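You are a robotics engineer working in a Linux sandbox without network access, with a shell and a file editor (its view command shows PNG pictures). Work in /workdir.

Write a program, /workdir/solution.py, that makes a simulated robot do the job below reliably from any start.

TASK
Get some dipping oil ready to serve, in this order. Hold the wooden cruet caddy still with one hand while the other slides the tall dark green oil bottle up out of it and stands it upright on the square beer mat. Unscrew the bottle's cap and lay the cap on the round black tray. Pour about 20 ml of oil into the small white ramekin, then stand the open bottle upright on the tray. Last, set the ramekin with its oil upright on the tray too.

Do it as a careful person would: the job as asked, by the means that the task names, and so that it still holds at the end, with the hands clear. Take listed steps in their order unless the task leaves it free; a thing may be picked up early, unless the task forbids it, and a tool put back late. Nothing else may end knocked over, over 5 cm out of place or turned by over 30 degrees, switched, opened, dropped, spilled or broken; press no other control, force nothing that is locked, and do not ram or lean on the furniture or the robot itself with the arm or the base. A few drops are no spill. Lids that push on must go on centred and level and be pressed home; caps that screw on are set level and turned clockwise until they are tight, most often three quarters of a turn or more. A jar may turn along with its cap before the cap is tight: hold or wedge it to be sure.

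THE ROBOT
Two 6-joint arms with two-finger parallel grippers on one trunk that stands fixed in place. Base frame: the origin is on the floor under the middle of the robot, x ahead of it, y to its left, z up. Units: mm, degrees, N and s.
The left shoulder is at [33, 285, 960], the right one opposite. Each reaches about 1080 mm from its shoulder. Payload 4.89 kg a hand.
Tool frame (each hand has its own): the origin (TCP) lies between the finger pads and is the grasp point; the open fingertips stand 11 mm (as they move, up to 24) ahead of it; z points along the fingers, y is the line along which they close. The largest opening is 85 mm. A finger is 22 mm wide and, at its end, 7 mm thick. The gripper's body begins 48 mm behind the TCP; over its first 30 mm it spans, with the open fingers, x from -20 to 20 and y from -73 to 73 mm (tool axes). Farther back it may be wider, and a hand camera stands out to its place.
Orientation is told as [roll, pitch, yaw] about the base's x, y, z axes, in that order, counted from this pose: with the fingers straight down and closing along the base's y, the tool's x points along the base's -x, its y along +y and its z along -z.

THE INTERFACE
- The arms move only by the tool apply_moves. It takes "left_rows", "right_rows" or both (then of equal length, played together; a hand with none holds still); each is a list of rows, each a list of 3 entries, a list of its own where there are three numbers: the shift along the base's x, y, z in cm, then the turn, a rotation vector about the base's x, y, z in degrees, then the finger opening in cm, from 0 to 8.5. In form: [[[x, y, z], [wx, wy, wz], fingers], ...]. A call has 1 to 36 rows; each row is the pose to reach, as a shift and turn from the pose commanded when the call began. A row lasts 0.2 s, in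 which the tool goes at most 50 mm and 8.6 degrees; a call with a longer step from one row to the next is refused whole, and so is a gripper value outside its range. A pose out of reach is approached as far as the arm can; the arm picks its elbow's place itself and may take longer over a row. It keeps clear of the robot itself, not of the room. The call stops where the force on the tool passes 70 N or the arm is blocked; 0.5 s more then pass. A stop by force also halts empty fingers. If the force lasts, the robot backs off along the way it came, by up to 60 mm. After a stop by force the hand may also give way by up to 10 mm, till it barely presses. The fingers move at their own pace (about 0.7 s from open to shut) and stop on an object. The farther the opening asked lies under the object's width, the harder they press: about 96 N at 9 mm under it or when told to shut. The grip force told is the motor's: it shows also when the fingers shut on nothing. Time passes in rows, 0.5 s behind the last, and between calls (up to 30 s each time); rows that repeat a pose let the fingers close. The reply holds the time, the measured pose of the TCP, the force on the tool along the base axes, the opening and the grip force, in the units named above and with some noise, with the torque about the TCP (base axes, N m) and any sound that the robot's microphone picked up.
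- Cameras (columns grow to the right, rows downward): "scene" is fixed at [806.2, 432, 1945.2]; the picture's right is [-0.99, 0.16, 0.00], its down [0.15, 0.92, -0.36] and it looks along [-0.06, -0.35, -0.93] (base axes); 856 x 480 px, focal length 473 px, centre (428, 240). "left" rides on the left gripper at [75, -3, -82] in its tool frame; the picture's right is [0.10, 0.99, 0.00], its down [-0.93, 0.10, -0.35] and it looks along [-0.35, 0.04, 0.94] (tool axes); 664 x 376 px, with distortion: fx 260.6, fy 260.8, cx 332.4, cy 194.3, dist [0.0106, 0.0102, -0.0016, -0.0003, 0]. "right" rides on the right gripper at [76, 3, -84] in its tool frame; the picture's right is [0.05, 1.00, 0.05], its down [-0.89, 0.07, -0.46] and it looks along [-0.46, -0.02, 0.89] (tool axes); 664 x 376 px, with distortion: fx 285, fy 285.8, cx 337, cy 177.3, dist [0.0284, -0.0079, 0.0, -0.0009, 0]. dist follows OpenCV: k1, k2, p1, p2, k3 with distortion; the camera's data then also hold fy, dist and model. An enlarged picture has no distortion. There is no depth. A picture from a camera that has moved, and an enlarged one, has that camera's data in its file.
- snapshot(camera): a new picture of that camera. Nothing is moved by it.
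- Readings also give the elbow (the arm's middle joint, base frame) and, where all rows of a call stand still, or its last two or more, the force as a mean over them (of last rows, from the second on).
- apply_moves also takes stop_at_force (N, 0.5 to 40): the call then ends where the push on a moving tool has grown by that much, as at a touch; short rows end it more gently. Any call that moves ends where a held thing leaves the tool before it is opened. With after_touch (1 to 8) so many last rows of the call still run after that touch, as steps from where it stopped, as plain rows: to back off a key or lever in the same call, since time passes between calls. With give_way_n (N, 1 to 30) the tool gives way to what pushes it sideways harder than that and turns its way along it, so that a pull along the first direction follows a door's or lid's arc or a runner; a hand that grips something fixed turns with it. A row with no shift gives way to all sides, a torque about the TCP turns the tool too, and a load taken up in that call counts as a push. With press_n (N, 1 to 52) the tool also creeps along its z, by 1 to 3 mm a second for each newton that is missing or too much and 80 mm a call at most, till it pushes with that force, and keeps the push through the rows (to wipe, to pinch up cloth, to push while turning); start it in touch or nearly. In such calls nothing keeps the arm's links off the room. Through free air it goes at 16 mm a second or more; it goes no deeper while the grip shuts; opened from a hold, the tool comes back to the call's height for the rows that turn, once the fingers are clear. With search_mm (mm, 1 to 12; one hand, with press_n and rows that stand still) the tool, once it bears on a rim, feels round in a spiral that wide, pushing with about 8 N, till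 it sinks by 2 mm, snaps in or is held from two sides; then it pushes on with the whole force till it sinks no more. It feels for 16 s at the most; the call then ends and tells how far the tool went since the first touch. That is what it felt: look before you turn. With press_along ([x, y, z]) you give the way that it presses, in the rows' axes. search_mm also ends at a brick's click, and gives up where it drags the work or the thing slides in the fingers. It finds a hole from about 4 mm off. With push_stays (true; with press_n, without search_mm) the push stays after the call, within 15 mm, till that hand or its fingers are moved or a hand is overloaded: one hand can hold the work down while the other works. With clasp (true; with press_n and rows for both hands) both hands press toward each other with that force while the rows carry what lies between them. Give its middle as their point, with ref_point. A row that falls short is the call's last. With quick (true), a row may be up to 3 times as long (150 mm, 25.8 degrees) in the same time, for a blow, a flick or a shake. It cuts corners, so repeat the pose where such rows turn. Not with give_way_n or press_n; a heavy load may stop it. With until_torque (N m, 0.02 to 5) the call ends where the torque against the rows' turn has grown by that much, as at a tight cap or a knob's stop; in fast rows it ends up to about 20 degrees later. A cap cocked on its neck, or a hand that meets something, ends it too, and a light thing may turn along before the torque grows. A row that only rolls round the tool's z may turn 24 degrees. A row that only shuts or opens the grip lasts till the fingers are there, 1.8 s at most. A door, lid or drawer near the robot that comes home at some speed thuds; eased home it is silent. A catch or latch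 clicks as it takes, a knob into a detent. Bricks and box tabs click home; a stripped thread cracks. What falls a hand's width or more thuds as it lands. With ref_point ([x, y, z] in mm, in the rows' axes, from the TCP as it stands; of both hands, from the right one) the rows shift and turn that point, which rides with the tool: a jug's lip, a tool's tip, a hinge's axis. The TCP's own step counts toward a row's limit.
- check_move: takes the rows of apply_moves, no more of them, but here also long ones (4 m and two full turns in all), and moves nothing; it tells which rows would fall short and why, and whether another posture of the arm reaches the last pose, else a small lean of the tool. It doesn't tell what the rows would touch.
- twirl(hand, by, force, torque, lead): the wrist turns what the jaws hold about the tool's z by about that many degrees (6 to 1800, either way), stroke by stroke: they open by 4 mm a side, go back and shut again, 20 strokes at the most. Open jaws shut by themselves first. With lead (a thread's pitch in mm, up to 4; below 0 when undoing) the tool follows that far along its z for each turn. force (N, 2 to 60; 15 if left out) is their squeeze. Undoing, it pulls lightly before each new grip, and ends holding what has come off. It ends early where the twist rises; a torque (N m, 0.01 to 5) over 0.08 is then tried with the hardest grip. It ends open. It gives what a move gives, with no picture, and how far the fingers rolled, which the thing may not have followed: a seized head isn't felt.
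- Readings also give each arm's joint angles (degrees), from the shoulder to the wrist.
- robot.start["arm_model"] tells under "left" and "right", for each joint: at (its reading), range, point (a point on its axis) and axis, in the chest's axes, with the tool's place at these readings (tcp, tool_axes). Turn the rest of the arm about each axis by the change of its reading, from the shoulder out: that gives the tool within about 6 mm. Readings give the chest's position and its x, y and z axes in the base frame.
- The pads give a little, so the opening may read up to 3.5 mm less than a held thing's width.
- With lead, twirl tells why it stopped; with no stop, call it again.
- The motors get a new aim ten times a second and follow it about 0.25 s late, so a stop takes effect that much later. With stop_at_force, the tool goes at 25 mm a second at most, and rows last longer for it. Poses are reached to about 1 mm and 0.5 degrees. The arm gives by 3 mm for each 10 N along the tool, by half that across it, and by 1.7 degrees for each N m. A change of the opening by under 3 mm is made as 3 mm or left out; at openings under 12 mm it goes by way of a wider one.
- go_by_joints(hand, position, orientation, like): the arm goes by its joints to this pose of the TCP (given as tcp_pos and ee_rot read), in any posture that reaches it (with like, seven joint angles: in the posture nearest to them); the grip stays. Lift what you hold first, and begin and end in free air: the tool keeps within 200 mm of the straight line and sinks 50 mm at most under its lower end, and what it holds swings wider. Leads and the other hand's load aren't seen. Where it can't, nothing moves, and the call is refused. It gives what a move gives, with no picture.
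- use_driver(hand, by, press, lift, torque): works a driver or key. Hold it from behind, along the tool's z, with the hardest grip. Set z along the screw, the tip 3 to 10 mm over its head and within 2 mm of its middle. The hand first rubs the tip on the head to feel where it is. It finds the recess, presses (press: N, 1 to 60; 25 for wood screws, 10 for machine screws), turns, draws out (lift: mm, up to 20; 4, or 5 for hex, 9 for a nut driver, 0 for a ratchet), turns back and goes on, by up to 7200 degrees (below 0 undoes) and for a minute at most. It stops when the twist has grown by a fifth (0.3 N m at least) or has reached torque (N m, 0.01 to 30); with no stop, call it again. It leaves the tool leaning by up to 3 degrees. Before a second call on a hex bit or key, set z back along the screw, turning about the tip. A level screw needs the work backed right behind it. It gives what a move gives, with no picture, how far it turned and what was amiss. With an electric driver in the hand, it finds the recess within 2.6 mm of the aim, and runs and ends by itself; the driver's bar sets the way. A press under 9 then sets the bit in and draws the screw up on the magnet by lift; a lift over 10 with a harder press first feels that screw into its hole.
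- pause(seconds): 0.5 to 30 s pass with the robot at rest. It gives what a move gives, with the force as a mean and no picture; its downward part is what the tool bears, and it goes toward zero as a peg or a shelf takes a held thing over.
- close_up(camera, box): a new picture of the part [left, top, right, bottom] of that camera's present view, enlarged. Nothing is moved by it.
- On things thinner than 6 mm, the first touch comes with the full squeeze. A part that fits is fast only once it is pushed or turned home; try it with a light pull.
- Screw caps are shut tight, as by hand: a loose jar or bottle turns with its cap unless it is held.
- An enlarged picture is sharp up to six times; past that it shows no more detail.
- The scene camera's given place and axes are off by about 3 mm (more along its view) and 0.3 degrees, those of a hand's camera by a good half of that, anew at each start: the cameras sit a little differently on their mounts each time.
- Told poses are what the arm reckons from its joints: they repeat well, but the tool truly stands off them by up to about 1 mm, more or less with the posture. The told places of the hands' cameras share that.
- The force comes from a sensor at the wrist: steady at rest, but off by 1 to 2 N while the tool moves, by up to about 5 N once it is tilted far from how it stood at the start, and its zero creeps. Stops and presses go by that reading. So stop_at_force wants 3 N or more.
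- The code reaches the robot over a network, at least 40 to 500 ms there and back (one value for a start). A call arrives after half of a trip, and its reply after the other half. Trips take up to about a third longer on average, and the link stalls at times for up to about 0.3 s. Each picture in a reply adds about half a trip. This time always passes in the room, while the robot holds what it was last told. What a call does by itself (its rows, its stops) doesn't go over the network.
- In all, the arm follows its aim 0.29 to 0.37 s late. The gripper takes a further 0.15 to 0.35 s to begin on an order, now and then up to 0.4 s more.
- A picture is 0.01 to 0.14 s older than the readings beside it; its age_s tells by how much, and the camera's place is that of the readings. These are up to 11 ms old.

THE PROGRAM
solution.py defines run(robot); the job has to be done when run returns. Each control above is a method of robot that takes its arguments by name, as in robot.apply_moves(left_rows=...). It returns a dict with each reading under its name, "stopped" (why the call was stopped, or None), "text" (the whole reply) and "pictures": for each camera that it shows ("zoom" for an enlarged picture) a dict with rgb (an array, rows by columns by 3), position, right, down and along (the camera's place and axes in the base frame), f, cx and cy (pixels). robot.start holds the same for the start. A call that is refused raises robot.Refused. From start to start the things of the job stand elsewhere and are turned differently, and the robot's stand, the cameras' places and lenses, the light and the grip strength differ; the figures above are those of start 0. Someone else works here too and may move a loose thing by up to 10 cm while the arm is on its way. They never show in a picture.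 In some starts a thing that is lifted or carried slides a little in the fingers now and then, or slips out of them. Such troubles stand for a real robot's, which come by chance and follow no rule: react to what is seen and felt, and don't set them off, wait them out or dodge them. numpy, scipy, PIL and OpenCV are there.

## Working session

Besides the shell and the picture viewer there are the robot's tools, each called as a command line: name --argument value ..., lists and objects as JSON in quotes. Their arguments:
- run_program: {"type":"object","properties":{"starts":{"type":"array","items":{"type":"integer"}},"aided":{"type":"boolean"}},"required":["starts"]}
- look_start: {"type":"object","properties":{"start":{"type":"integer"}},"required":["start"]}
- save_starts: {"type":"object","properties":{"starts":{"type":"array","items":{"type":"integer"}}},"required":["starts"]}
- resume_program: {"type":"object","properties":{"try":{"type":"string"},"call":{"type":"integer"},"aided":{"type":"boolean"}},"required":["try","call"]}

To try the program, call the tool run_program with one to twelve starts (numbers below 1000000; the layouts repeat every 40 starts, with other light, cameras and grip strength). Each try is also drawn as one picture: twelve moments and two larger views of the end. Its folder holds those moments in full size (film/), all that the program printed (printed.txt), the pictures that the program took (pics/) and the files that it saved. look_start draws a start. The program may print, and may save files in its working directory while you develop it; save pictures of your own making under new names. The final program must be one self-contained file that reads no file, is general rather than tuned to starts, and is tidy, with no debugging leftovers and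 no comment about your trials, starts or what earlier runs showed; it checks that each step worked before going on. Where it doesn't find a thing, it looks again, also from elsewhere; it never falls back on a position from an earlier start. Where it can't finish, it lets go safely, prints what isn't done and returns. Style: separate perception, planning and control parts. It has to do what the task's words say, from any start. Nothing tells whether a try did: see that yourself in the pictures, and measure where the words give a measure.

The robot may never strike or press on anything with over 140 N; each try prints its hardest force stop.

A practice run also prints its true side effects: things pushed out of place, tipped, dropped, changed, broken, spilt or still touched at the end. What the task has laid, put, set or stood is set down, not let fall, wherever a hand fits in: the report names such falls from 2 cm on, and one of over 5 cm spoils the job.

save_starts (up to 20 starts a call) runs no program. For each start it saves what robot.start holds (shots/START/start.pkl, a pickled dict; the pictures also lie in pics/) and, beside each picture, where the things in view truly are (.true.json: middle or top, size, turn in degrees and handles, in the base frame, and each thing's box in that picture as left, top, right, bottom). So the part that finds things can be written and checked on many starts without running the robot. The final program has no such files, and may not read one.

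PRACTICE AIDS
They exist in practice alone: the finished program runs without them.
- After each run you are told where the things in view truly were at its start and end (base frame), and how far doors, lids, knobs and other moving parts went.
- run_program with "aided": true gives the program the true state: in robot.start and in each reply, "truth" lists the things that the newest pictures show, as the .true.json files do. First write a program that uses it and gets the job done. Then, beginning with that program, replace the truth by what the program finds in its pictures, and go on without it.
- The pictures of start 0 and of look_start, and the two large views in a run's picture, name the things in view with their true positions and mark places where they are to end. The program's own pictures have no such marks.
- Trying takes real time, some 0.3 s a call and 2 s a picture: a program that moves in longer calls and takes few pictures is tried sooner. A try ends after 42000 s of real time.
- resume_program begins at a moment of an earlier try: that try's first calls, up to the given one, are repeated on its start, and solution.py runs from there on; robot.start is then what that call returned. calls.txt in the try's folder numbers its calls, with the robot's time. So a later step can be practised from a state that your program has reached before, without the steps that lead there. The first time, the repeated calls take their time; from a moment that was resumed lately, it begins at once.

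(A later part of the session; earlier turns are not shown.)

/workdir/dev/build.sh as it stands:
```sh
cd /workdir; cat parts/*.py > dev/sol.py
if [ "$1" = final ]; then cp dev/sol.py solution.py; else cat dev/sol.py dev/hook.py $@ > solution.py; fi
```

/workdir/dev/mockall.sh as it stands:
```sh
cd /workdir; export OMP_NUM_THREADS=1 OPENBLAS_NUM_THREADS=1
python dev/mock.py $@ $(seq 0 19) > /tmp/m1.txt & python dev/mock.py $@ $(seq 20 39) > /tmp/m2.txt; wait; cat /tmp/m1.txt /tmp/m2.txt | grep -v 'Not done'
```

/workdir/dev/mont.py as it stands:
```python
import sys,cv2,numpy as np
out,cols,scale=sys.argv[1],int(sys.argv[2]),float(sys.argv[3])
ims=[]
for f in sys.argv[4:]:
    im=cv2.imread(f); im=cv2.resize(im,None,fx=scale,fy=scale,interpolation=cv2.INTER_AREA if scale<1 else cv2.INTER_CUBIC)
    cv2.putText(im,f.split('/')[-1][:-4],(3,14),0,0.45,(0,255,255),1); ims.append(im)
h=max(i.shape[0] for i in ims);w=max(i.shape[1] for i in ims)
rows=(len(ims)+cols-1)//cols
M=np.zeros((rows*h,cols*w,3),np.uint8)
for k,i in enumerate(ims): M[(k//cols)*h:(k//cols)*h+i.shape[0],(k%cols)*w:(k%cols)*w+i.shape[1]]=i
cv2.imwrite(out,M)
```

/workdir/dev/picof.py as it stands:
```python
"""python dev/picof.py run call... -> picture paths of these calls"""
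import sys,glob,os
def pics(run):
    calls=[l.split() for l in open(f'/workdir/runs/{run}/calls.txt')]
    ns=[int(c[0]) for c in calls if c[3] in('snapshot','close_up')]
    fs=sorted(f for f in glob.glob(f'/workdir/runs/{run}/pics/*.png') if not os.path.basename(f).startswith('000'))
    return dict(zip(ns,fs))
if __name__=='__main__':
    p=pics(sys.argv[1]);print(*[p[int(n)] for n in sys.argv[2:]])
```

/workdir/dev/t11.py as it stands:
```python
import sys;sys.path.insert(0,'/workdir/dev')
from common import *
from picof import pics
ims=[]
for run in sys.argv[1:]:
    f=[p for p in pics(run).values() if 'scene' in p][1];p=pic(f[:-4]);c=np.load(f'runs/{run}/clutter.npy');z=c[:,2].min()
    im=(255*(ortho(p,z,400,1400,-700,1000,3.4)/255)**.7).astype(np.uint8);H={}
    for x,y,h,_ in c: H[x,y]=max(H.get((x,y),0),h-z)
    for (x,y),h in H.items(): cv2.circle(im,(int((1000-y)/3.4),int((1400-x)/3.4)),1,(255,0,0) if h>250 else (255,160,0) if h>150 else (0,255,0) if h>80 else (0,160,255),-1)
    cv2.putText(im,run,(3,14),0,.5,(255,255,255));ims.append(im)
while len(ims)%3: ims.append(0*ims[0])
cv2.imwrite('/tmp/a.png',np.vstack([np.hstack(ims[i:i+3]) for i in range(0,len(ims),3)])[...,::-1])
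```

```bash
cd /workdir && cut -c1-230 runs/013_start44/log.txt | sed -n 1,175p
```

```text
== find the things
2 4.8 l travel 8 [ 499.8  365.2 1225.6] F [-0.9  0.2  0.5] M [-0.01, -0.12, 0.0] w 85.2   
3 7.6 r travel 9 [ 500.  -275.2 1225.1] F [-1.1 -0.8  0.2] M [0.08, -0.14, -0.02] w 85.2   
  see mat r#7:1.00/1.00 l#8:0.63/1.00 s#9:1.00/1.00 3 [1000.9   25.6  743.1] err [-1.1 -1.4  2.9] sd [3.4 2.8 3.5]
  see ramekin r#10:1.00/1.00 l#11:1.00/1.00 s#12:0.97/1.00 3 [ 811.7 -129.8  742.7] err [-0.3 -1.8  2.7] sd [2.7 2.6 3.1]
  see tray l#13:0.92/0.86 r#14:0.65/0.94 s#15:0.92/1.00 3 [801.4 422.3 743.6] err [-5.6 -3.7  4.1] sd [4.  3.7 4.4]
  see caddy l#16:0.75/1.00 r#17:0.66/1.00 s#18:0.70/1.00 3 [956.4 184.5 739.4] err [ 0.4 -0.5 -1.6] sd [3.7 2.8 3.7]
  see bottle l#19:0.97/1.00 r#20:0.98/1.00 2 [971.6 150.6 749.3] err [ 1.6 -0.4  0.8] sd [4.7 3.2 2.3]
table 742.207232926757 scene err [-1.6 -1.   2.3] clutter 6595 tray 338.2760200234508 [343.0, 343.0, 23.0] mat [-0.7 -1.5  2. ] ramekin [-0.2 -1.8  2.2] tray [-5.1 -3.3  2.7] caddy [-0.7 -0.7  1.1] bottle [ 1.6 -0.4  0.8]
== stand the bottle on the beer mat
21 26.9 r travel 2 [ 500.3 -254.1 1222. ] F [-0.1 -1.5 -0.1] M [0.19, -0.04, 0.04] w 85.2   
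22 30.9 l travel 15 [893.1 234.5 870.8] F [-0.7 -0.2 -1. ] M [0.09, -0.14, 0.0] w 26.8   
  see caddy r#23:0.61/0.88 s#24:0.74/0.81 2 [955.4 183.4 741.8] err [-0.6 -1.6  0.8] sd [2.9 2.6 2. ]
25 35.7 l reach_in 10 [909.5 245.3 830.8] F [ 0.1 -0.3 -1.2] M [0.13, -0.06, 0.01] w 26.8   
26 37.7 l set_fingers 2 [909.4 245.4 830.6] F [ 0.3  0.9 -0.9] M [0.04, -0.14, -0.02] w 8.0   
!! MOVED tall oil bottle [970. 151. 905.] by [-34.   1.   0.] tilt 0
!! MOVED pepper shaker [901. 196. 792.] by [-34.   0.   0.] tilt 0
!! MOVED salt shaker [967. 241. 792.] by [-34.   0.   0.] tilt 0
!! MOVED lid [ 970.  151. 1054.] by [-34.   1.   0.] tilt 0
27 39.5 l take 4 [874.5 245.1 830.8] F [ 4.9  0.3 -0.2] M [-0.4, 0.22, 0.34] w 8.0   caddy off [-19.8 -27.    0.8] tilt 0.0/0
28 41.2 l set_fingers 2 [874.3 245.  830.8] F [-0.2  0.5 -1.2] M [0.02, -0.09, -0.04] w 27.2   
29 43.0 l release 4 [858.6 234.7 871.2] F [-0.4  0.8 -0.8] M [-0.01, -0.1, -0.06] w 27.2   
  see caddy r#30:NONE s#31:0.76/0.86 l#32:0.73/0.49 2 [920.3 184.6 742. ] err [-1.7 -0.4  1. ] sd [2.7 2.5 2.7]
33 50.5 l travel 14 [949.5 267.3 954.4] F [-1.2 -0.2 -0.6] M [-0.05, -0.18, 0.08] w 27.2   
34 52.3 l set_fingers 2 [949.5 267.2 954.2] F [-1.2 -0.5 -0.5] M [-0.01, -0.18, 0.1] w 34.4   
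  see caddy r#35:0.60/0.92 s#36:0.72/0.96 2 [919.7 183.8 741.2] err [-2.3 -1.2  0.2] sd [2.7 2.5 3. ]
37 57.4 l reach_in 12 [979.1 236.2 918.8] F [-1.1 -0.5 -0.6] M [-0.03, -0.18, 0.09] w 34.4   
38 59.8 l set_fingers 2 [979.3 236.7 918.7] F [ 0.2  1.7 -0.4] M [0.02, -0.25, 0.08] w 8.8   
39 64.1 r travel 16 [ 906.7   89.9 1012.3] F [-2.2 -2.1 -0.9] M [0.23, -0.17, -0.19] w 46.4   
  see bottle r#40:0.92/1.00 l#41:0.73/0.45 2 [935.4 151.3 749.7] err [0.4 0.3 1.2] sd [1.7 2.7 2.4]
42 69.2 r reach_in 14 [932.1 144.  990.6] F [-2.2 -2.1 -0.8] M [0.19, -0.17, -0.2] w 46.4   
43 71.3 r set_fingers 2 [932.1 144.  990.6] F [-3.1 -2.7 -0.7] M [-0.06, -0.17, -0.27] w 21.2   
44 76.5 r take 21 [ 894.6   63.7 1096.1] F [-1.4 -1.2 -6.3] M [0.08, -0.09, -0.15] w 21.2   bottle off [0.5 0.1 1.9] tilt 0.2/0
  see mat s#45:0.93/0.54 1 [1001.4   25.4  742.3] err [-0.6 -1.6  2.1] sd [3.1 2.9 2.1]
46 80.6 r travel 12 [ 994.5   21.3 1020.6] F [-1.2 -3.1 -6.5] M [0.15, -0.1, 0.25] w 21.2   bottle off [-0.1 -0.1  1.4] tilt 0.3/1
  see mat s#47:0.96/0.44 1 [1001.3   25.5  742.5] err [-0.7 -1.5  2.3] sd [3.1 3.  2.9]
48 82.5 r put 1 [ 994.7   22.9 1021.5] F [-1.  -2.7 -6.7] M [0.13, -0.11, 0.22] w 21.2   bottle off [ 0.5 -0.4  2.3] tilt 0.2/0
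49 86.7 r lower 25 [994.2  22.6 984.3] F [-1.3 -3.3 -2.7] M [0.15, -0.04, 0.29] w 21.2 stopped in row 17 (right hand): the force on the tool changed by as much as was asked; the commanded pose now   bottle off [0.5 0.4 2.1] tilt 0
50 88.5 r set_fingers 2 [994.3  22.6 984.2] F [-1.3 -3.2 -0.6] M [0.18, -0.16, 0.27] w 45.6   
51 90.5 r release 5 [ 939.2   -2.9 1006.1] F [-0.8 -2.8 -0.9] M [0.19, -0.15, 0.27] w 45.6   
52 92.3 l set_fingers 2 [979.4 236.4 918.7] F [-1.1  0.2 -1. ] M [-0.13, -0.19, 0.03] w 34.0   
53 94.3 l release 5 [948.3 267.  952.7] F [-1.4 -0.2 -0.6] M [-0.05, -0.19, 0.07] w 34.0   
  see bottle r#54:0.92/0.61 l#55:0.88/0.58 2 [1001.2   25.2  743.8] err [0.2 0.2 2.3] sd [1.8 2.  2.6]
  see mat s#56:1.00/0.69 1 [1001.1   25.4  743. ] err [-0.9 -1.6  2.8] sd [3.1 3.  3.4]
== leave the caddy in its place
57 100.7 r travel 16 [ 499.4 -254.3 1222.4] F [ 0.2 -0.6 -0.1] M [0.06, 0.01, 0.04] w 45.6   
58 102.7 r set_fingers 2 [ 499.4 -254.3 1222.3] F [ 0.1 -0.6 -0.3] M [0.06, 0.0, 0.03] w 85.2   
59 106.5 l travel 14 [856.8 233.6 870.6] F [ 0.8  0.4 -0.4] M [0.04, 0.06, 0.0] w 26.8   
  see caddy r#60:0.59/0.96 l#61:0.76/0.55 2 [920.1 183.2 740.4] err [-1.9  0.2 -0.6] sd [2.7 2.5 2.9]
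62 111.3 l reach_in 10 [871.9 242.2 828.8] F [ 0.   0.1 -0.2] M [0.04, -0.03, -0.01] w 26.8   
63 113.5 l set_fingers 2 [871.8 242.3 828.9] F [ 0.4  0.4 -0.6] M [0.39, -0.4, 0.0] w 8.0   
!! MOVED pepper shaker [866. 193. 792.] by [35.  4.  1.] tilt 0
!! MOVED salt shaker [931. 240. 792.] by [36.  2.  1.] tilt 0
64 116.1 l take 4 [908.3 245.  829.4] F [ 0.2  0.1 -1.9] M [0.13, 0.02, -0.08] w 8.0   caddy off [19.3 31.5 -0.6] tilt 0.0/0
65 118.8 l set_fingers 2 [908.8 245.1 830.1] F [ 0.4  0.  -0.9] M [0.07, 0.01, 0.01] w 27.2   
66 120.5 l release 4 [892.8 234.3 870.2] F [ 0.5  0.  -0.6] M [0.07, 0.02, -0.01] w 27.2   
  see caddy r#67:0.60/0.96 l#68:0.77/0.58 2 [955.  184.4 741.2] err [-2.  -2.6  0.2] sd [2.9 2.6 2.9]
== unscrew the cap
69 126.4 l travel 15 [ 499.3  385.6 1222.5] F [ 0.5 -0.3 -0.8] M [0.02, -0.03, -0.02] w 27.2   
70 128.6 l set_fingers 2 [ 499.6  385.6 1222.4] F [ 0.1 -0.2 -0.8] M [0.0, -0.08, -0.01] w 85.2   
71 133.0 r travel 17 [934.8   1.3 896.2] F [-1.4 -2.7 -0.8] M [0.2, -0.22, 0.22] w 85.2   
  see bottle r#72:0.81/0.69 l#73:0.95/0.89 2 [1001.7   25.4  744.3] err [0.7 0.4 2.8] sd [2.2 1.8 2.4]
74 138.4 r reach_in 16 [999.4  24.  866.5] F [-0.9 -2.6 -1.3] M [0.19, -0.23, 0.24] w 85.2   
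75 141.1 r set_fingers 2 [998.9  24.3 866.7] F [-0.9 -2.2  1.8] M [0.14, -0.24, 0.26] w 52.0   
76 142.8 r take 4 [1000.    24.4  900.4] F [-0.8 -2.4 -7. ] M [0.19, -0.17, 0.22] w 52.0   bottle off [0.7 0.1 3.6] tilt 0.2/0
77 147.8 r travel 19 [692.6 126.7 893.7] F [-0.4 -3.2 -7.6] M [0.23, -0.26, 0.36] w 52.0   bottle off [0.1 0.1 3.9] tilt 0.3/1
78 151.0 l travel 11 [ 693.7  126.1 1142. ] F [-0.2 -0.2 -0.1] M [0.02, 0.0, -0.01] w 54.4   
  see cap l#79:0.94/1.00 1 [ 694.7  125.8 1063.7] err [ 0.6 -0.2 -0.3] sd [2.6 2.1 2.6]
80 154.8 l reach_in 11 [ 694.9  125.6 1089.9] F [ 0.  -0.2 -0.7] M [0.04, -0.01, 0.0] w 54.4   
81 179.0 l unscrew 0 [ 694.2  126.  1098. ] F [ 0.5  0.  -0.6] M [0.01, 0.01, -0.01] w 27.2 it has come off its thread and is still held {'fingers rolled': -330.0, 'strokes': 3} 
82 181.2 l unscrew_cap 6 [ 693.2  126.1 1142.5] F [ 0.3 -0.4 -0.7] M [0.09, 0.05, -0.01] w 27.2   cap off [-0.7  0.4 -0.5] tilt 0.7/1
83 184.6 l unscrew_cap 12 [ 693.9  125.7 1143.4] F [ 0.7 -0.1 -0.7] M [0.02, 0.09, -0.01] w 27.2   cap off [-0.9 -0.4  0.4] tilt 0.7/1
== lay the cap on the tray
  see tray l#84:0.97/1.00 s#85:1.00/0.94 2 [802.9 422.6 742.6] err [-4.1 -3.4  3.1] sd [2.7 2.8 2. ]
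86 193.5 l travel 24 [762.7 312.8 809.7] F [ 0.1 -0.8  0.1] M [0.1, 0.03, 0.01] w 27.2   cap off [-1.1  0.3 -0.3] tilt 0.3/1
  see tray s#87:0.98/0.74 r#88:0.76/0.46 2 [803.2 423.2 742.5] err [-3.8 -2.8  3. ] sd [3.  2.9 2.6]
89 195.9 l put 1 [762.6 312.6 809.9] F [-0.1  0.2 -0.7] M [-0.02, 0.0, -0.01] w 27.2   cap off [-0.8  0.4 -0.1] tilt 0.3/1
90 200.4 l lower 25 [763.3 313.1 770.1] F [-0.2 -1.  -0.1] M [0.12, -0.03, 0.0] w 27.2 stopped in row 18 (left hand): the force on the tool changed by as much as was asked; the commanded pose now l  cap off [-0.2  0.3  0.1] tilt 0
91 202.2 l set_fingers 2 [762.8 312.6 769.8] F [ 0.1  0.1 -0.7] M [0.0, 0.03, 0.01] w 54.4   
92 204.0 l release 4 [762.4 313.2 819.5] F [ 0.1 -1.  -0.9] M [0.16, 0.01, -0.01] w 54.4   
  see cap l#93:0.97/1.00 r#94:0.97/0.97 2 [762.2 312.9 744.5] err [-0.8 -0.1  0.5] sd [1.5 1.6 1.7]
  see tray s#95:0.98/0.75 r#96:0.81/0.44 2 [803.3 423.6 742.4] err [-3.7 -2.4  2.9] sd [3.1 3.  2.9]
== pour the oil
97 210.4 l travel 15 [ 500.3  385.5 1222.1] F [-0.2 -0.8 -0.9] M [0.09, -0.1, 0.02] w 54.4   
98 212.4 l set_fingers 2 [ 500.5  385.5 1223.1] F [-0.8 -0.1 -0.4] M [0.0, -0.16, -0.01] w 85.2   
  see ramekin s#99:0.98/1.00 r#100:0.79/0.45 2 [ 811.1 -129.8  741.2] err [-0.9 -1.8  1.2] sd [2.4 2.2 1.7]
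101 218.2 r travel 14 [ 714.8 -223.   886.4] F [-0.2 -1.3 -6.4] M [0.15, -0.12, 0.1] w 52.0   bottle off [ 0.8 -0.   3.4] tilt 39.9/40
102 222.6 l travel 17 [787.2 -69.1 888.5] F [-0.6 -0.7 -0.1] M [0.02, -0.07, 0.03] w 85.2   
103 225.2 r lean 8 [ 739.2 -290.   860.4] F [-0.5 -1.4 -6.6] M [0.2, -0.14, 0.13] w 52.0   bottle off [0.5 0.  3.7] tilt 59.9/60
  see ramekin l#104:1.00/1.00 s#105:0.98/0.76 2 [ 811.5 -129.3  741.4] err [-0.5 -1.3  1.4] sd [1.8 1.8 1.8]
  oil #106 0.0
107 229.5 r lean 8 [ 755.2 -307.1  849.1] F [ 0.3 -1.5 -5.8] M [0.24, 0.0, 0.1] w 52.0   bottle off [1.4 0.3 3.2] tilt 67.0/67
  oil #108 0.0
109 232.7 r lean 8 [ 769.8 -316.6  839.7] F [-0.4 -1.3 -5.8] M [0.22, -0.08, 0.12] w 52.0   bottle off [ 1.2 -0.2  3.7] tilt 72.6/72
  oil #110 0.0
111 235.7 r lean 7 [ 781.8 -322.9  831.8] F [ 0.4 -1.5 -6.2] M [0.21, 0.01, 0.12] w 52.0   bottle off [ 1.3 -0.1  4.3] tilt 76.4/76
  oil #112 0.0
113 238.6 r lean 7 [ 790.7 -326.4  826.8] F [ 0.  -1.6 -6.2] M [0.23, -0.04, 0.14] w 52.0   bottle off [ 0.5 -0.2  4.3] tilt 79.1/79
  oil #114 0.0
115 241.4 r lean 6 [ 796.1 -327.1  823.7] F [-0.8 -1.9 -6.7] M [0.21, -0.18, 0.22] w 52.0   bottle off [ 1.6 -0.   3.7] tilt 80.7/81
  oil #116 0.0
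117 244.1 r lean 6 [ 799.4 -327.8  821.6] F [-0.1 -1.8 -6.2] M [0.23, -0.05, 0.16] w 52.0   bottle off [ 1.2 -0.1  4.2] tilt 81.5/81
  oil #118 0.0
119 246.8 r lean 6 [ 802.7 -327.8  820.2] F [-0.3 -2.2 -6. ] M [0.27, -0.06, 0.2] w 52.0   bottle off [ 0.8 -0.1  4.3] tilt 82.1/82
  oil #120 0.0
121 249.6 r lean 6 [ 804.9 -329.4  818.4] F [ 0.2 -1.6 -5.7] M [0.2, 0.02, 0.12] w 52.0   bottle off [1.  0.2 3.7] tilt 83.2/83
  oil #122 0.0
123 252.4 r lean 6 [ 807.4 -328.5  818.2] F [-0.4 -1.9 -6.3] M [0.22, -0.1, 0.17] w 52.0   bottle off [ 0.6 -0.1  3.7] tilt 83.7/84
  oil #124 0.0
125 255.1 r lean 6 [ 809.  -330.2  816.5] F [-0.3 -1.6 -5.9] M [0.21, -0.03, 0.13] w 52.0   bottle off [0.4 0.2 4. ] tilt 84.3/84
  oil #126 0.0
127 257.9 r lean 6 [ 811.6 -329.1  815.5] F [-0.2 -1.7 -6.5] M [0.18, -0.09, 0.16] w 52.0   bottle off [0.5 0.3 4.1] tilt 84.5/84
  oil #128 0.0
129 260.6 r lean 6 [ 813.6 -329.2  814.9] F [-0.6 -1.8 -6.2] M [0.2, -0.1, 0.19] w 52.0   bottle off [ 0.9 -0.3  4.1] tilt 85.0/85
  oil #130 0.0
131 263.4 r lean 6 [ 815.1 -330.3  813.4] F [-0.4 -1.9 -5.9] M [0.23, -0.05, 0.16] w 52.0   bottle off [ 0.7 -0.4  4. ] tilt 85.7/86
  oil #132 0.0
133 266.2 r lean 6 [ 817.9 -329.7  811.5] F [-0.4 -1.6 -6.3] M [0.17, -0.08, 0.15] w 52.0   bottle off [0.9 0.  3.6] tilt 86.7/87
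  oil #134 0.0
135 268.9 r lean 6 [ 819.5 -329.9  811. ] F [-0.8 -1.3 -6.8] M [0.1, -0.16, 0.14] w 52.0   bottle off [1.2 0.3 3.3] tilt 86.6/86
  oil #136 0.0
137 271.6 r lean 6 [ 822.9 -329.3  813. ] F [-0.4 -1.7 -6.3] M [0.18, -0.08, 0.15] w 52.0   bottle off [ 1. -0.  4.] tilt 87.6/88
  oil #138 0.0
139 274.4 r lean 6 [ 824.9 -329.4  814.3] F [-0.4 -1.7 -6.6] M [0.16, -0.1, 0.14] w 52.0   bottle off [0.7 0.4 3.9] tilt 88.1/88
  oil #140 0.0
141 277.1 r lean 6 [ 826.5 -329.1  817.1] F [-0.3 -1.6 -7. ] M [0.13, -0.12, 0.11] w 52.0   bottle off [1.2 0.4 4.1] tilt 88.5/88
  oil #142 0.0
143 279.9 r lean 6 [ 829.4 -330.2  818.3] F [-0.1 -1.9 -6.2] M [0.19, -0.05, 0.15] w 52.0   bottle off [0.3 0.  4.1] tilt 89.0/89
  oil #144 0.0
145 282.6 r lean 6 [ 830.9 -328.4  819.9] F [ 0.1 -1.8 -6.9] M [0.13, -0.11, 0.13] w 52.0   bottle off [0.9 0.6 3.8] tilt 89.7/90
  oil #146 0.0
147 285.4 r lean 6 [ 834.7 -329.2  822.1] F [ 0.1 -1.5 -7. ] M [0.11, -0.1, 0.11] w 52.0   bottle off [1.2 0.1 3.9] tilt 90.0/90
  oil #148 0.0
149 288.1 r lean 6 [ 836.9 -328.3  824.2] F [-0.3 -1.5 -6.5] M [0.11, -0.06, 0.13] w 52.0   bottle off [ 0.5 -0.2  3.8] tilt 90.7/91
  oil #150 5.9
  oil #151 14.1
152 292.9 r lean 11 [ 805.1 -329.   818.2] F [ 1.1 -2.  -6.5] M [0.21, 0.03, 0.1] w 52.0   bottle off [-4.4  0.4  3.5] tilt 83.4/86
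  oil #153 10.4
154 296.2 r lean 9 [ 836.4 -328.6  824.3] F [-0.3 -1.6 -6.5] M [0.08, -0.11, 0.13] w 52.0   bottle off [-4.9  0.2  3.9] tilt 90.7/94
  oil #155 34.5
156 300.0 r lean 11 [ 805.7 -329.1  818.5] F [ 0.2 -2.2 -5.9] M [0.22, 0.0, 0.14] w 52.0   bottle off [-4.3 -0.   4.4] tilt 83.2/86
  oil #157 57.7
158 304.9 r lean 17 [ 715.  -221.4  886.6] F [ 0.  -2.  -5.6] M [0.21, -0.07, 0.14] w 52.0   bottle off [-4.   0.5  6.6] tilt 40.0/42
== stand the bottle on the tray
  see tray s#159:0.95/0.88 1 [803.3 423.9 742.7] err [-3.7 -2.1  3.2] sd [3.2 3.2 3.5]
160 310.4 l travel 17 [ 500.1  385.8 1222.3] F [-0.7  0.3 -0.1] M [-0.03, -0.13, -0.03] w 85.2   
161 316.4 r travel 25 [711.6 369.6 904.9] F [-1.8 -1.5 -6. ] M [0.17, -0.16, -0.14] w 52.0   bottle off [-4.1  0.3 12.1] tilt 0.5/3
  see tray l#162:0.87/0.72 s#163:0.98/0.88 2 [803.2 424.6 743.1] err [-3.8 -1.4  3.6] sd [2.9 2.7 3.6]
164 318.9 r put 1 [711.9 370.1 905.4] F [-2.5 -1.4 -6. ] M [0.15, -0.21, -0.23] w 52.0   bottle off [-3.7  0.4 11.6] tilt 0.2/3
165 321.8 r lower 25 [711.8 370.1 877.8] F [-2.4 -1.3 -3.3] M [0.12, -0.17, -0.22] w 52.0 stopped in row 10 (right hand): the force on the tool changed by as much as was asked; the commanded pose now   bottle off [-3.8  0.5 12.1] 
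166 323.4 r lower 18 [711.5 369.8 877.7] F [-1.6 -1.3 -2.7] M [0.23, -0.22, -0.16] w 52.0 stopped in row 4 (right hand): the force on the tool changed by as much as was asked; the commanded pose now l  bottle off [-3.7 -0.2 12. ] 
!! MOVED tall oil bottle [715. 375. 901.] by [-8. -8.  0.] tilt 2
167 325.4 r set_fingers 2 [711.5 369.9 877.7] F [-2.5 -1.8 -0.9] M [0.18, -0.21, -0.2] w 85.2   
168 327.6 r release 6 [671.7 314.8 908.9] F [-1.9 -1.2 -1. ] M [0.19, -0.18, -0.16] w 85.2   
  see bottle l#169:0.96/1.00 r#170:0.79/0.67 2 [711.9 370.2 746.9] err [1.9 1.2 2.4] sd [2.  1.8 2.6]
  see tray l#171:0.91/0.89 s#172:0.97/0.96 2 [802.9 424.6 743.9] err [-4.1 -1.4  4.4] sd [2.7 2.5 3.5]
== set the ramekin on the tray
  see tray l#173:0.94/0.86 r#174:1.00/0.64 2 [803.1 423.8 743.1] err [-3.9 -2.2  3.6] sd [2.5 2.2 2.8]
  see ramekin s#175:0.98/1.00 l#176:0.95/0.65 2 [ 812.1 -129.5  741.8] err [ 0.1 -1.5  1.8] sd [2.2 2.3 2.3]
177 339.2 r travel 18 [ 499.2 -254.3 1222. ] F [-1.3  0.5 -0.7] M [-0.05, -0.19, -0.12] w 85.2   
178 344.0 l travel 19 [ 765.4 -129.1  840.5] F [-0.7 -0.5  0.5] M [0.04, -0.1, 0.01] w 32.0   
  see ramekin l#179:0.98/0.92 r#180:1.00/0.69 2 [ 812.  -129.3  741.1] err [-0.  -1.3  1.1] sd [1.7 1.6 1.8]
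181 348.3 l reach_in 11 [ 772.6 -143.   792.6] F [ 0.  -0.3  0. ] M [0.01, -0.01, -0.02] w 32.0   
182 350.3 l set_fingers 2 [ 772.8 -142.8  792.7] F [0.4 0.2 0.2] M [0.1, -0.21, 0.01] w 7.6   
183 352.1 l take 4 [ 772.1 -143.5  828.6] F [-0.4 -0.3 -3. ] M [-0.03, 0.0, -0.01] w 7.6   ramekin off [-0.8  1.3  2. ] tilt 0.4/1
184 360.5 l travel 33 [798.9 438.3 835. ] F [-0.3 -0.2 -2.9] M [-0.02, 0.04, 0.01] w 6.8   ramekin off [-1.8  1.4  2.8] tilt 0.2/3
  see tray r#185:0.81/0.81 s#186:0.98/0.81 2 [802.8 422.7 742.3] err [-4.2 -3.3  2.8] sd [2.6 2.7 3. ]
187 362.9 l put 1 [799.5 436.5 834.6] F [-0.9 -0.3 -2.9] M [-0.02, -0.03, 0.03] w 6.8   ramekin off [-0.7  0.7  2.3] tilt 0.0/3
188 366.7 l lower 25 [799.9 436.3 799.9] F [-0.1 -0.5 -2.6] M [0.03, 0.05, -0.02] w 6.8 stopped in row 15 (left hand): the force on the tool changed by as much as was asked; the commanded pose now l  ramekin off [-0.5  1.1  2.6] t
189 368.5 l set_fingers 2 [799.9 436.2 800. ] F [-0.1 -0.5 -0.4] M [0.01, -0.04, -0.01] w 32.0   
190 370.3 l release 4 [797.3 451.7 847.5] F [-0.3 -0.4 -0.4] M [0.01, -0.07, -0.01] w 32.0   
  see ramekin l#191:0.96/0.92 r#192:1.00/1.00 2 [840.7 439.8 745.8] err [-0.3 -0.2  1.8] sd [1.6 1.6 1.7]
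  see tray r#193:0.81/0.81 s#194:0.97/0.90 2 [802.8 421.7 742. ] err [-4.2 -4.3  2.5] sd [2.7 2.9 3.2]
== take the hands away
195 377.1 l travel 17 [ 499.3  385.4 1222.4] F [-0.1 -0.1 -0.8] M [-0.02, -0.11, -0.02] w 32.0   
```

```bash
cd /workdir && sh dev/build.sh && time sh dev/mockall.sh > /tmp/mock0.txt 2>&1; cut -c1-260 /tmp/mock0.txt
```

```text
 0 cpu12 sim213 L+cad(48) m41 lean0 R+bot(20) R-(47) R+bot(40) L-(63) watch(245,41,-136) R-(47) L+ram(56) HIGH138/5 L-(48)
 1 cpu8 sim217 L+cad(49) m41 lean0 R+bot(31) R-(50) R+bot(35) L-(48) watch(335,41,-148) R-(43) L+ram(45) HIGH138/4 L-(48)
 2 cpu7 sim222 L+cad(51) m44 lean0 R+bot(39) R-(50) R+bot(48) L-(55) watch(335,41,-148) R-(33) L+ram(47) HIGH263/4 L-(58)
 3 cpu15 sim249 SLIDE(0,15) L+cad(43) L+cad(40) m37 lean0 R+bot(22) HIGH214/5 R-(66) SLIDE(0,-15) L+cad(50) R+bot(47) L-(50) watch(245,41,-162) R-(33) L+ram(56) HIGH95/4 L-(48)
 4 cpu11 sim247 SLIDE(35,0) L+cad(53) L+cad(39) m37 lean0 R+bot(16) R-(32) SLIDE(35,0) L+cad(57) R+bot(28) L-(55) watch(245,41,-136) R-(33) L+ram(42) HIGH115/4 L-(60)
 5 cpu5 sim213 L+cad(8) m45 lean0 R+bot(46) R-(50) R+bot(51) L-(58) watch(335,41,-116) R-(29) R+ram(48) R-(37)
 6 cpu12 sim231 L+cad(58) m34 lean18 R+bot(31) R-(46) R+bot(39) HIGH157/4 L-(45) watch(245,41,-141) HIGH301/5 R-(27) L+ram(37) HIGH211/5 L-(53)
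 7 cpu12 sim213 L+cad(48) m44 lean0 R+bot(51) R-(50) R+bot(51) L-(51) watch(336,49,-122) R-(45) L+ram(42) HIGH83/5 L-(47)
 8 cpu12 sim237 L+cad(49) m44 lean0 R+bot(45) R-(49) R+bot(46) L-(52) watch(245,41,-162) R-(49) L+bot(50) L-(53) L+ram(48) HIGH178/3 L-(61)
 9 cpu15 sim68 SLIDE(0,-60) L+cad(58) R+cad(23) m46 lean0 L+bot(56) L-(38) 
     !!Trying to leave the caddy in its place: no way was found to slide the caddy back 
10 cpu9 sim213 L+cad(48) m45 lean0 R+bot(43) R-(46) R+bot(37) L-(54) watch(335,41,-94) R-(42) L+ram(44) HIGH82/4 L-(59)
11 cpu9 sim218 L+cad(51) m25 lean13 R+bot(8) R-(49) R+bot(42) L-(64) watch(245,41,-152) R-(33) L+ram(62) HIGH78/5 L-(52)
12 cpu11 sim219 L+cad(46) m37 lean18 R+bot(34) R-(53) R+bot(35) L-(50) watch(245,41,-144) R-(45) L+ram(44) HIGH86/4 L-(48)
13 cpu10 sim216 L+cad(49) m42 lean0 R+bot(29) R-(48) R+bot(43) L-(49) watch(245,41,-136) R-(41) L+ram(46) HIGH337/4 L-(51)
14 cpu11 sim250 L+cad(58) m36 lean0 R+bot(9) R-(53) R+bot(48) HIGH87/4 L-(65) HIGH234/5 watch(336,49,-176) HIGH300/5 R-(19) R+ram(33) R-(47) L+ram(54) HIGH226/6 L-(53)
15 cpu8 sim222 L+cad(53) m43 lean0 R+bot(24) R-(44) R+bot(43) L-(52) watch(245,41,-136) R-(19) L+ram(45) HIGH278/5 L-(51)
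16 cpu11 sim217 L+cad(50) m47 lean0 R+bot(50) R-(50) R+bot(45) HIGH76/3 L-(55) watch(245,41,-132) R-(7) L+ram(64) HIGH83/4 L-(48)
17 cpu9 sim219 L+cad(46) m35 lean0 R+bot(9) R-(51) R+bot(46) L-(46) watch(245,41,-141) R-(34) L+ram(40) HIGH134/4 L-(60)
18 cpu8 sim223 L+cad(47) m44 lean0 R+bot(41) R-(29) R+bot(15) L-(45) watch(245,41,-136) R-(39) L+ram(38) HIGH181/5 L-(53)
19 cpu10 sim235 L+cad(31) m42 lean0 R+bot(24) R-(50) R+bot(55) L-(47) watch(245,41,-146) R-(53) L+bot(53) L-(54) L+ram(44) L-(48)
20 cpu8 sim240 L+cad(41) m37 lean0 R+bot(14) R-(49) R+bot(50) L-(65) watch(245,41,-168) R-(52) L+bot(52) L-(51) L+ram(49) HIGH142/3 L-(62)
21 cpu7 sim223 L+cad(55) m30 lean18 R+bot(20) R-(49) R+bot(44) HIGH67/3 L-(53) watch(245,41,-126) R-(28) L+ram(44) HIGH274/4 L-(47)
22 cpu55 sim271 SLIDE(70,0) L+cad(63) L+cad(44) m39 lean0 R+bot(13) R-(37) SLIDE(70,0) L+cad(61) R+bot(38) L-(67) watch(245,41,149) R-(48) L+bot(47) L-(51) L+ram(48) L-(59)
23 cpu12 sim220 L+cad(54) m30 lean13 R+bot(15) R-(50) R+bot(51) L-(48) watch(245,41,-152) R-(44) L+ram(57) HIGH111/5 L-(51)
   slow route 7.1 right 0 [ 774.  133. 1009.  500. -234. 1227.] [115.  36.] [  17.   64.   22.   75.   39. -103.   -3.  -19.  103.  106.   73.  -35.] [10. 42.] [ 716.  326. 1023.] [773. 353. 749.]
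24 cpu145 sim58 SLIDE(105,-30) L+cad(48) R+cad(18) m43 lean0 L+bot(53) L-(51) 
     !!Trying to leave the caddy in its place: no way was found to slide the caddy back 
     !!Trying to let go: the right hand finds no clear way 
25 cpu6 sim217 L+cad(8) m43 lean0 R+bot(42) R-(48) R+bot(46) L-(63) watch(245,41,-136) R-(40) L+ram(36) HIGH228/5 L-(45)
26 cpu8 sim214 L+cad(51) m40 lean0 R+bot(22) R-(51) R+bot(47) L-(46) watch(245,41,-132) R-(42) L+ram(47) HIGH94/4 L-(48)
27 cpu8 sim224 L+cad(52) m37 lean18 R+bot(51) R-(52) R+bot(34) L-(40) watch(245,41,-134) R-(28) L+ram(47) HIGH167/4 L-(54)
28 cpu11 sim213 L+cad(42) m44 lean0 R+bot(55) R-(49) R+bot(48) L-(62) watch(245,41,-136) R-(13) L+ram(57) HIGH251/3 L-(56)
29 cpu43 sim279 SLIDE(35,-45) L+cad(65) L+cad(46) m40 lean0 R+bot(12) R-(44) SLIDE(35,45) L+cad(53) R+bot(41) L-(49) watch(245,41,-152) R-(50) L+bot(51) L-(48) L+ram(50) L-(58)
30 cpu7 sim227 L+cad(35) m40 lean0 R+bot(22) HIGH167/4 R-(48) R+bot(39) HIGH70/3 L-(46) watch(445,41,-138) HIGH65/3 R-(32) L+ram(36) HIGH125/3 L-(56)
31 cpu9 sim236 L+cad(50) m39 lean0 R+bot(19) R-(50) R+bot(51) L-(47) watch(245,41,-136) R-(50) L+bot(55) L-(56) L+ram(49) HIGH82/3 L-(58)
32 cpu11 sim217 L+cad(48) m46 lean0 R+bot(65) R-(43) R+bot(36) HIGH76/4 L-(52) watch(335,41,-148) R-(41) L+ram(54) HIGH90/3 L-(61)
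33 cpu12 sim257 SLIDE(35,30) L+cad(25) L+cad(51) m36 lean18 R+bot(23) R-(48) SLIDE(35,-30) L+cad(42) R+bot(50) L-(46) HIGH68/3 watch(336,49,159) R-(16) L+ram(45) HIGH172/6 L-(49)
34 cpu8 sim216 L+cad(48) m46 lean0 R+bot(48) R-(30) R+bot(26) L-(62) watch(245,41,-142) R-(36) L+ram(45) HIGH63/3 L-(47)
35 cpu10 sim213 L+cad(45) m35 lean18 R+bot(27) R-(56) R+bot(54) L-(53) watch(245,41,178) R-(36) L+ram(47) L-(52)
36 cpu12 sim257 L+cad(49) m21 lean13 R+bot(4) R-(8) R+bot(8) R-(57) R+bot(54) L-(47) watch(245,41,178) R-(44) L+bot(49) L-(52) L+ram(50) L-(51)
37 cpu8 sim213 L+cad(48) m38 lean0 R+bot(18) R-(52) R+bot(45) L-(54) watch(245,41,-136) R-(35) L+ram(57) HIGH61/4 L-(47)
38 cpu9 sim219 L+cad(17) m38 lean18 R+bot(46) R-(45) R+bot(47) L-(46) watch(245,41,-136) R-(39) L+ram(46) HIGH211/3 L-(44)
39 cpu11 sim214 L+cad(48) m45 lean0 R+bot(39) R-(50) R+bot(51) L-(53) watch(245,41,-136) R-(16) L+ram(62) HIGH83/6 L-(52)
real	6m41.149s
user	9m50.501s
sys	0m12.066s
```

```bash
cd /workdir && python dev/mont.py /tmp/a.png 3 0.85 $(python dev/picof.py 013_start49 4 5 6) $(python dev/picof.py 013_start64 4 5 6) $(python dev/picof.py 013_start44 4 5 6) && python dev/t11.py 013_start49 013_start64 013_start44 && cp /tmp/a.png /tmp/b.png && python dev/mont.py /tmp/a.png 3 0.78 $(python dev/picof.py 013_start49 4 5 6) $(python dev/picof.py 013_start64 4 5 6) $(python dev/picof.py 013_start44 4 5 6)
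```

```text
(no output)
```

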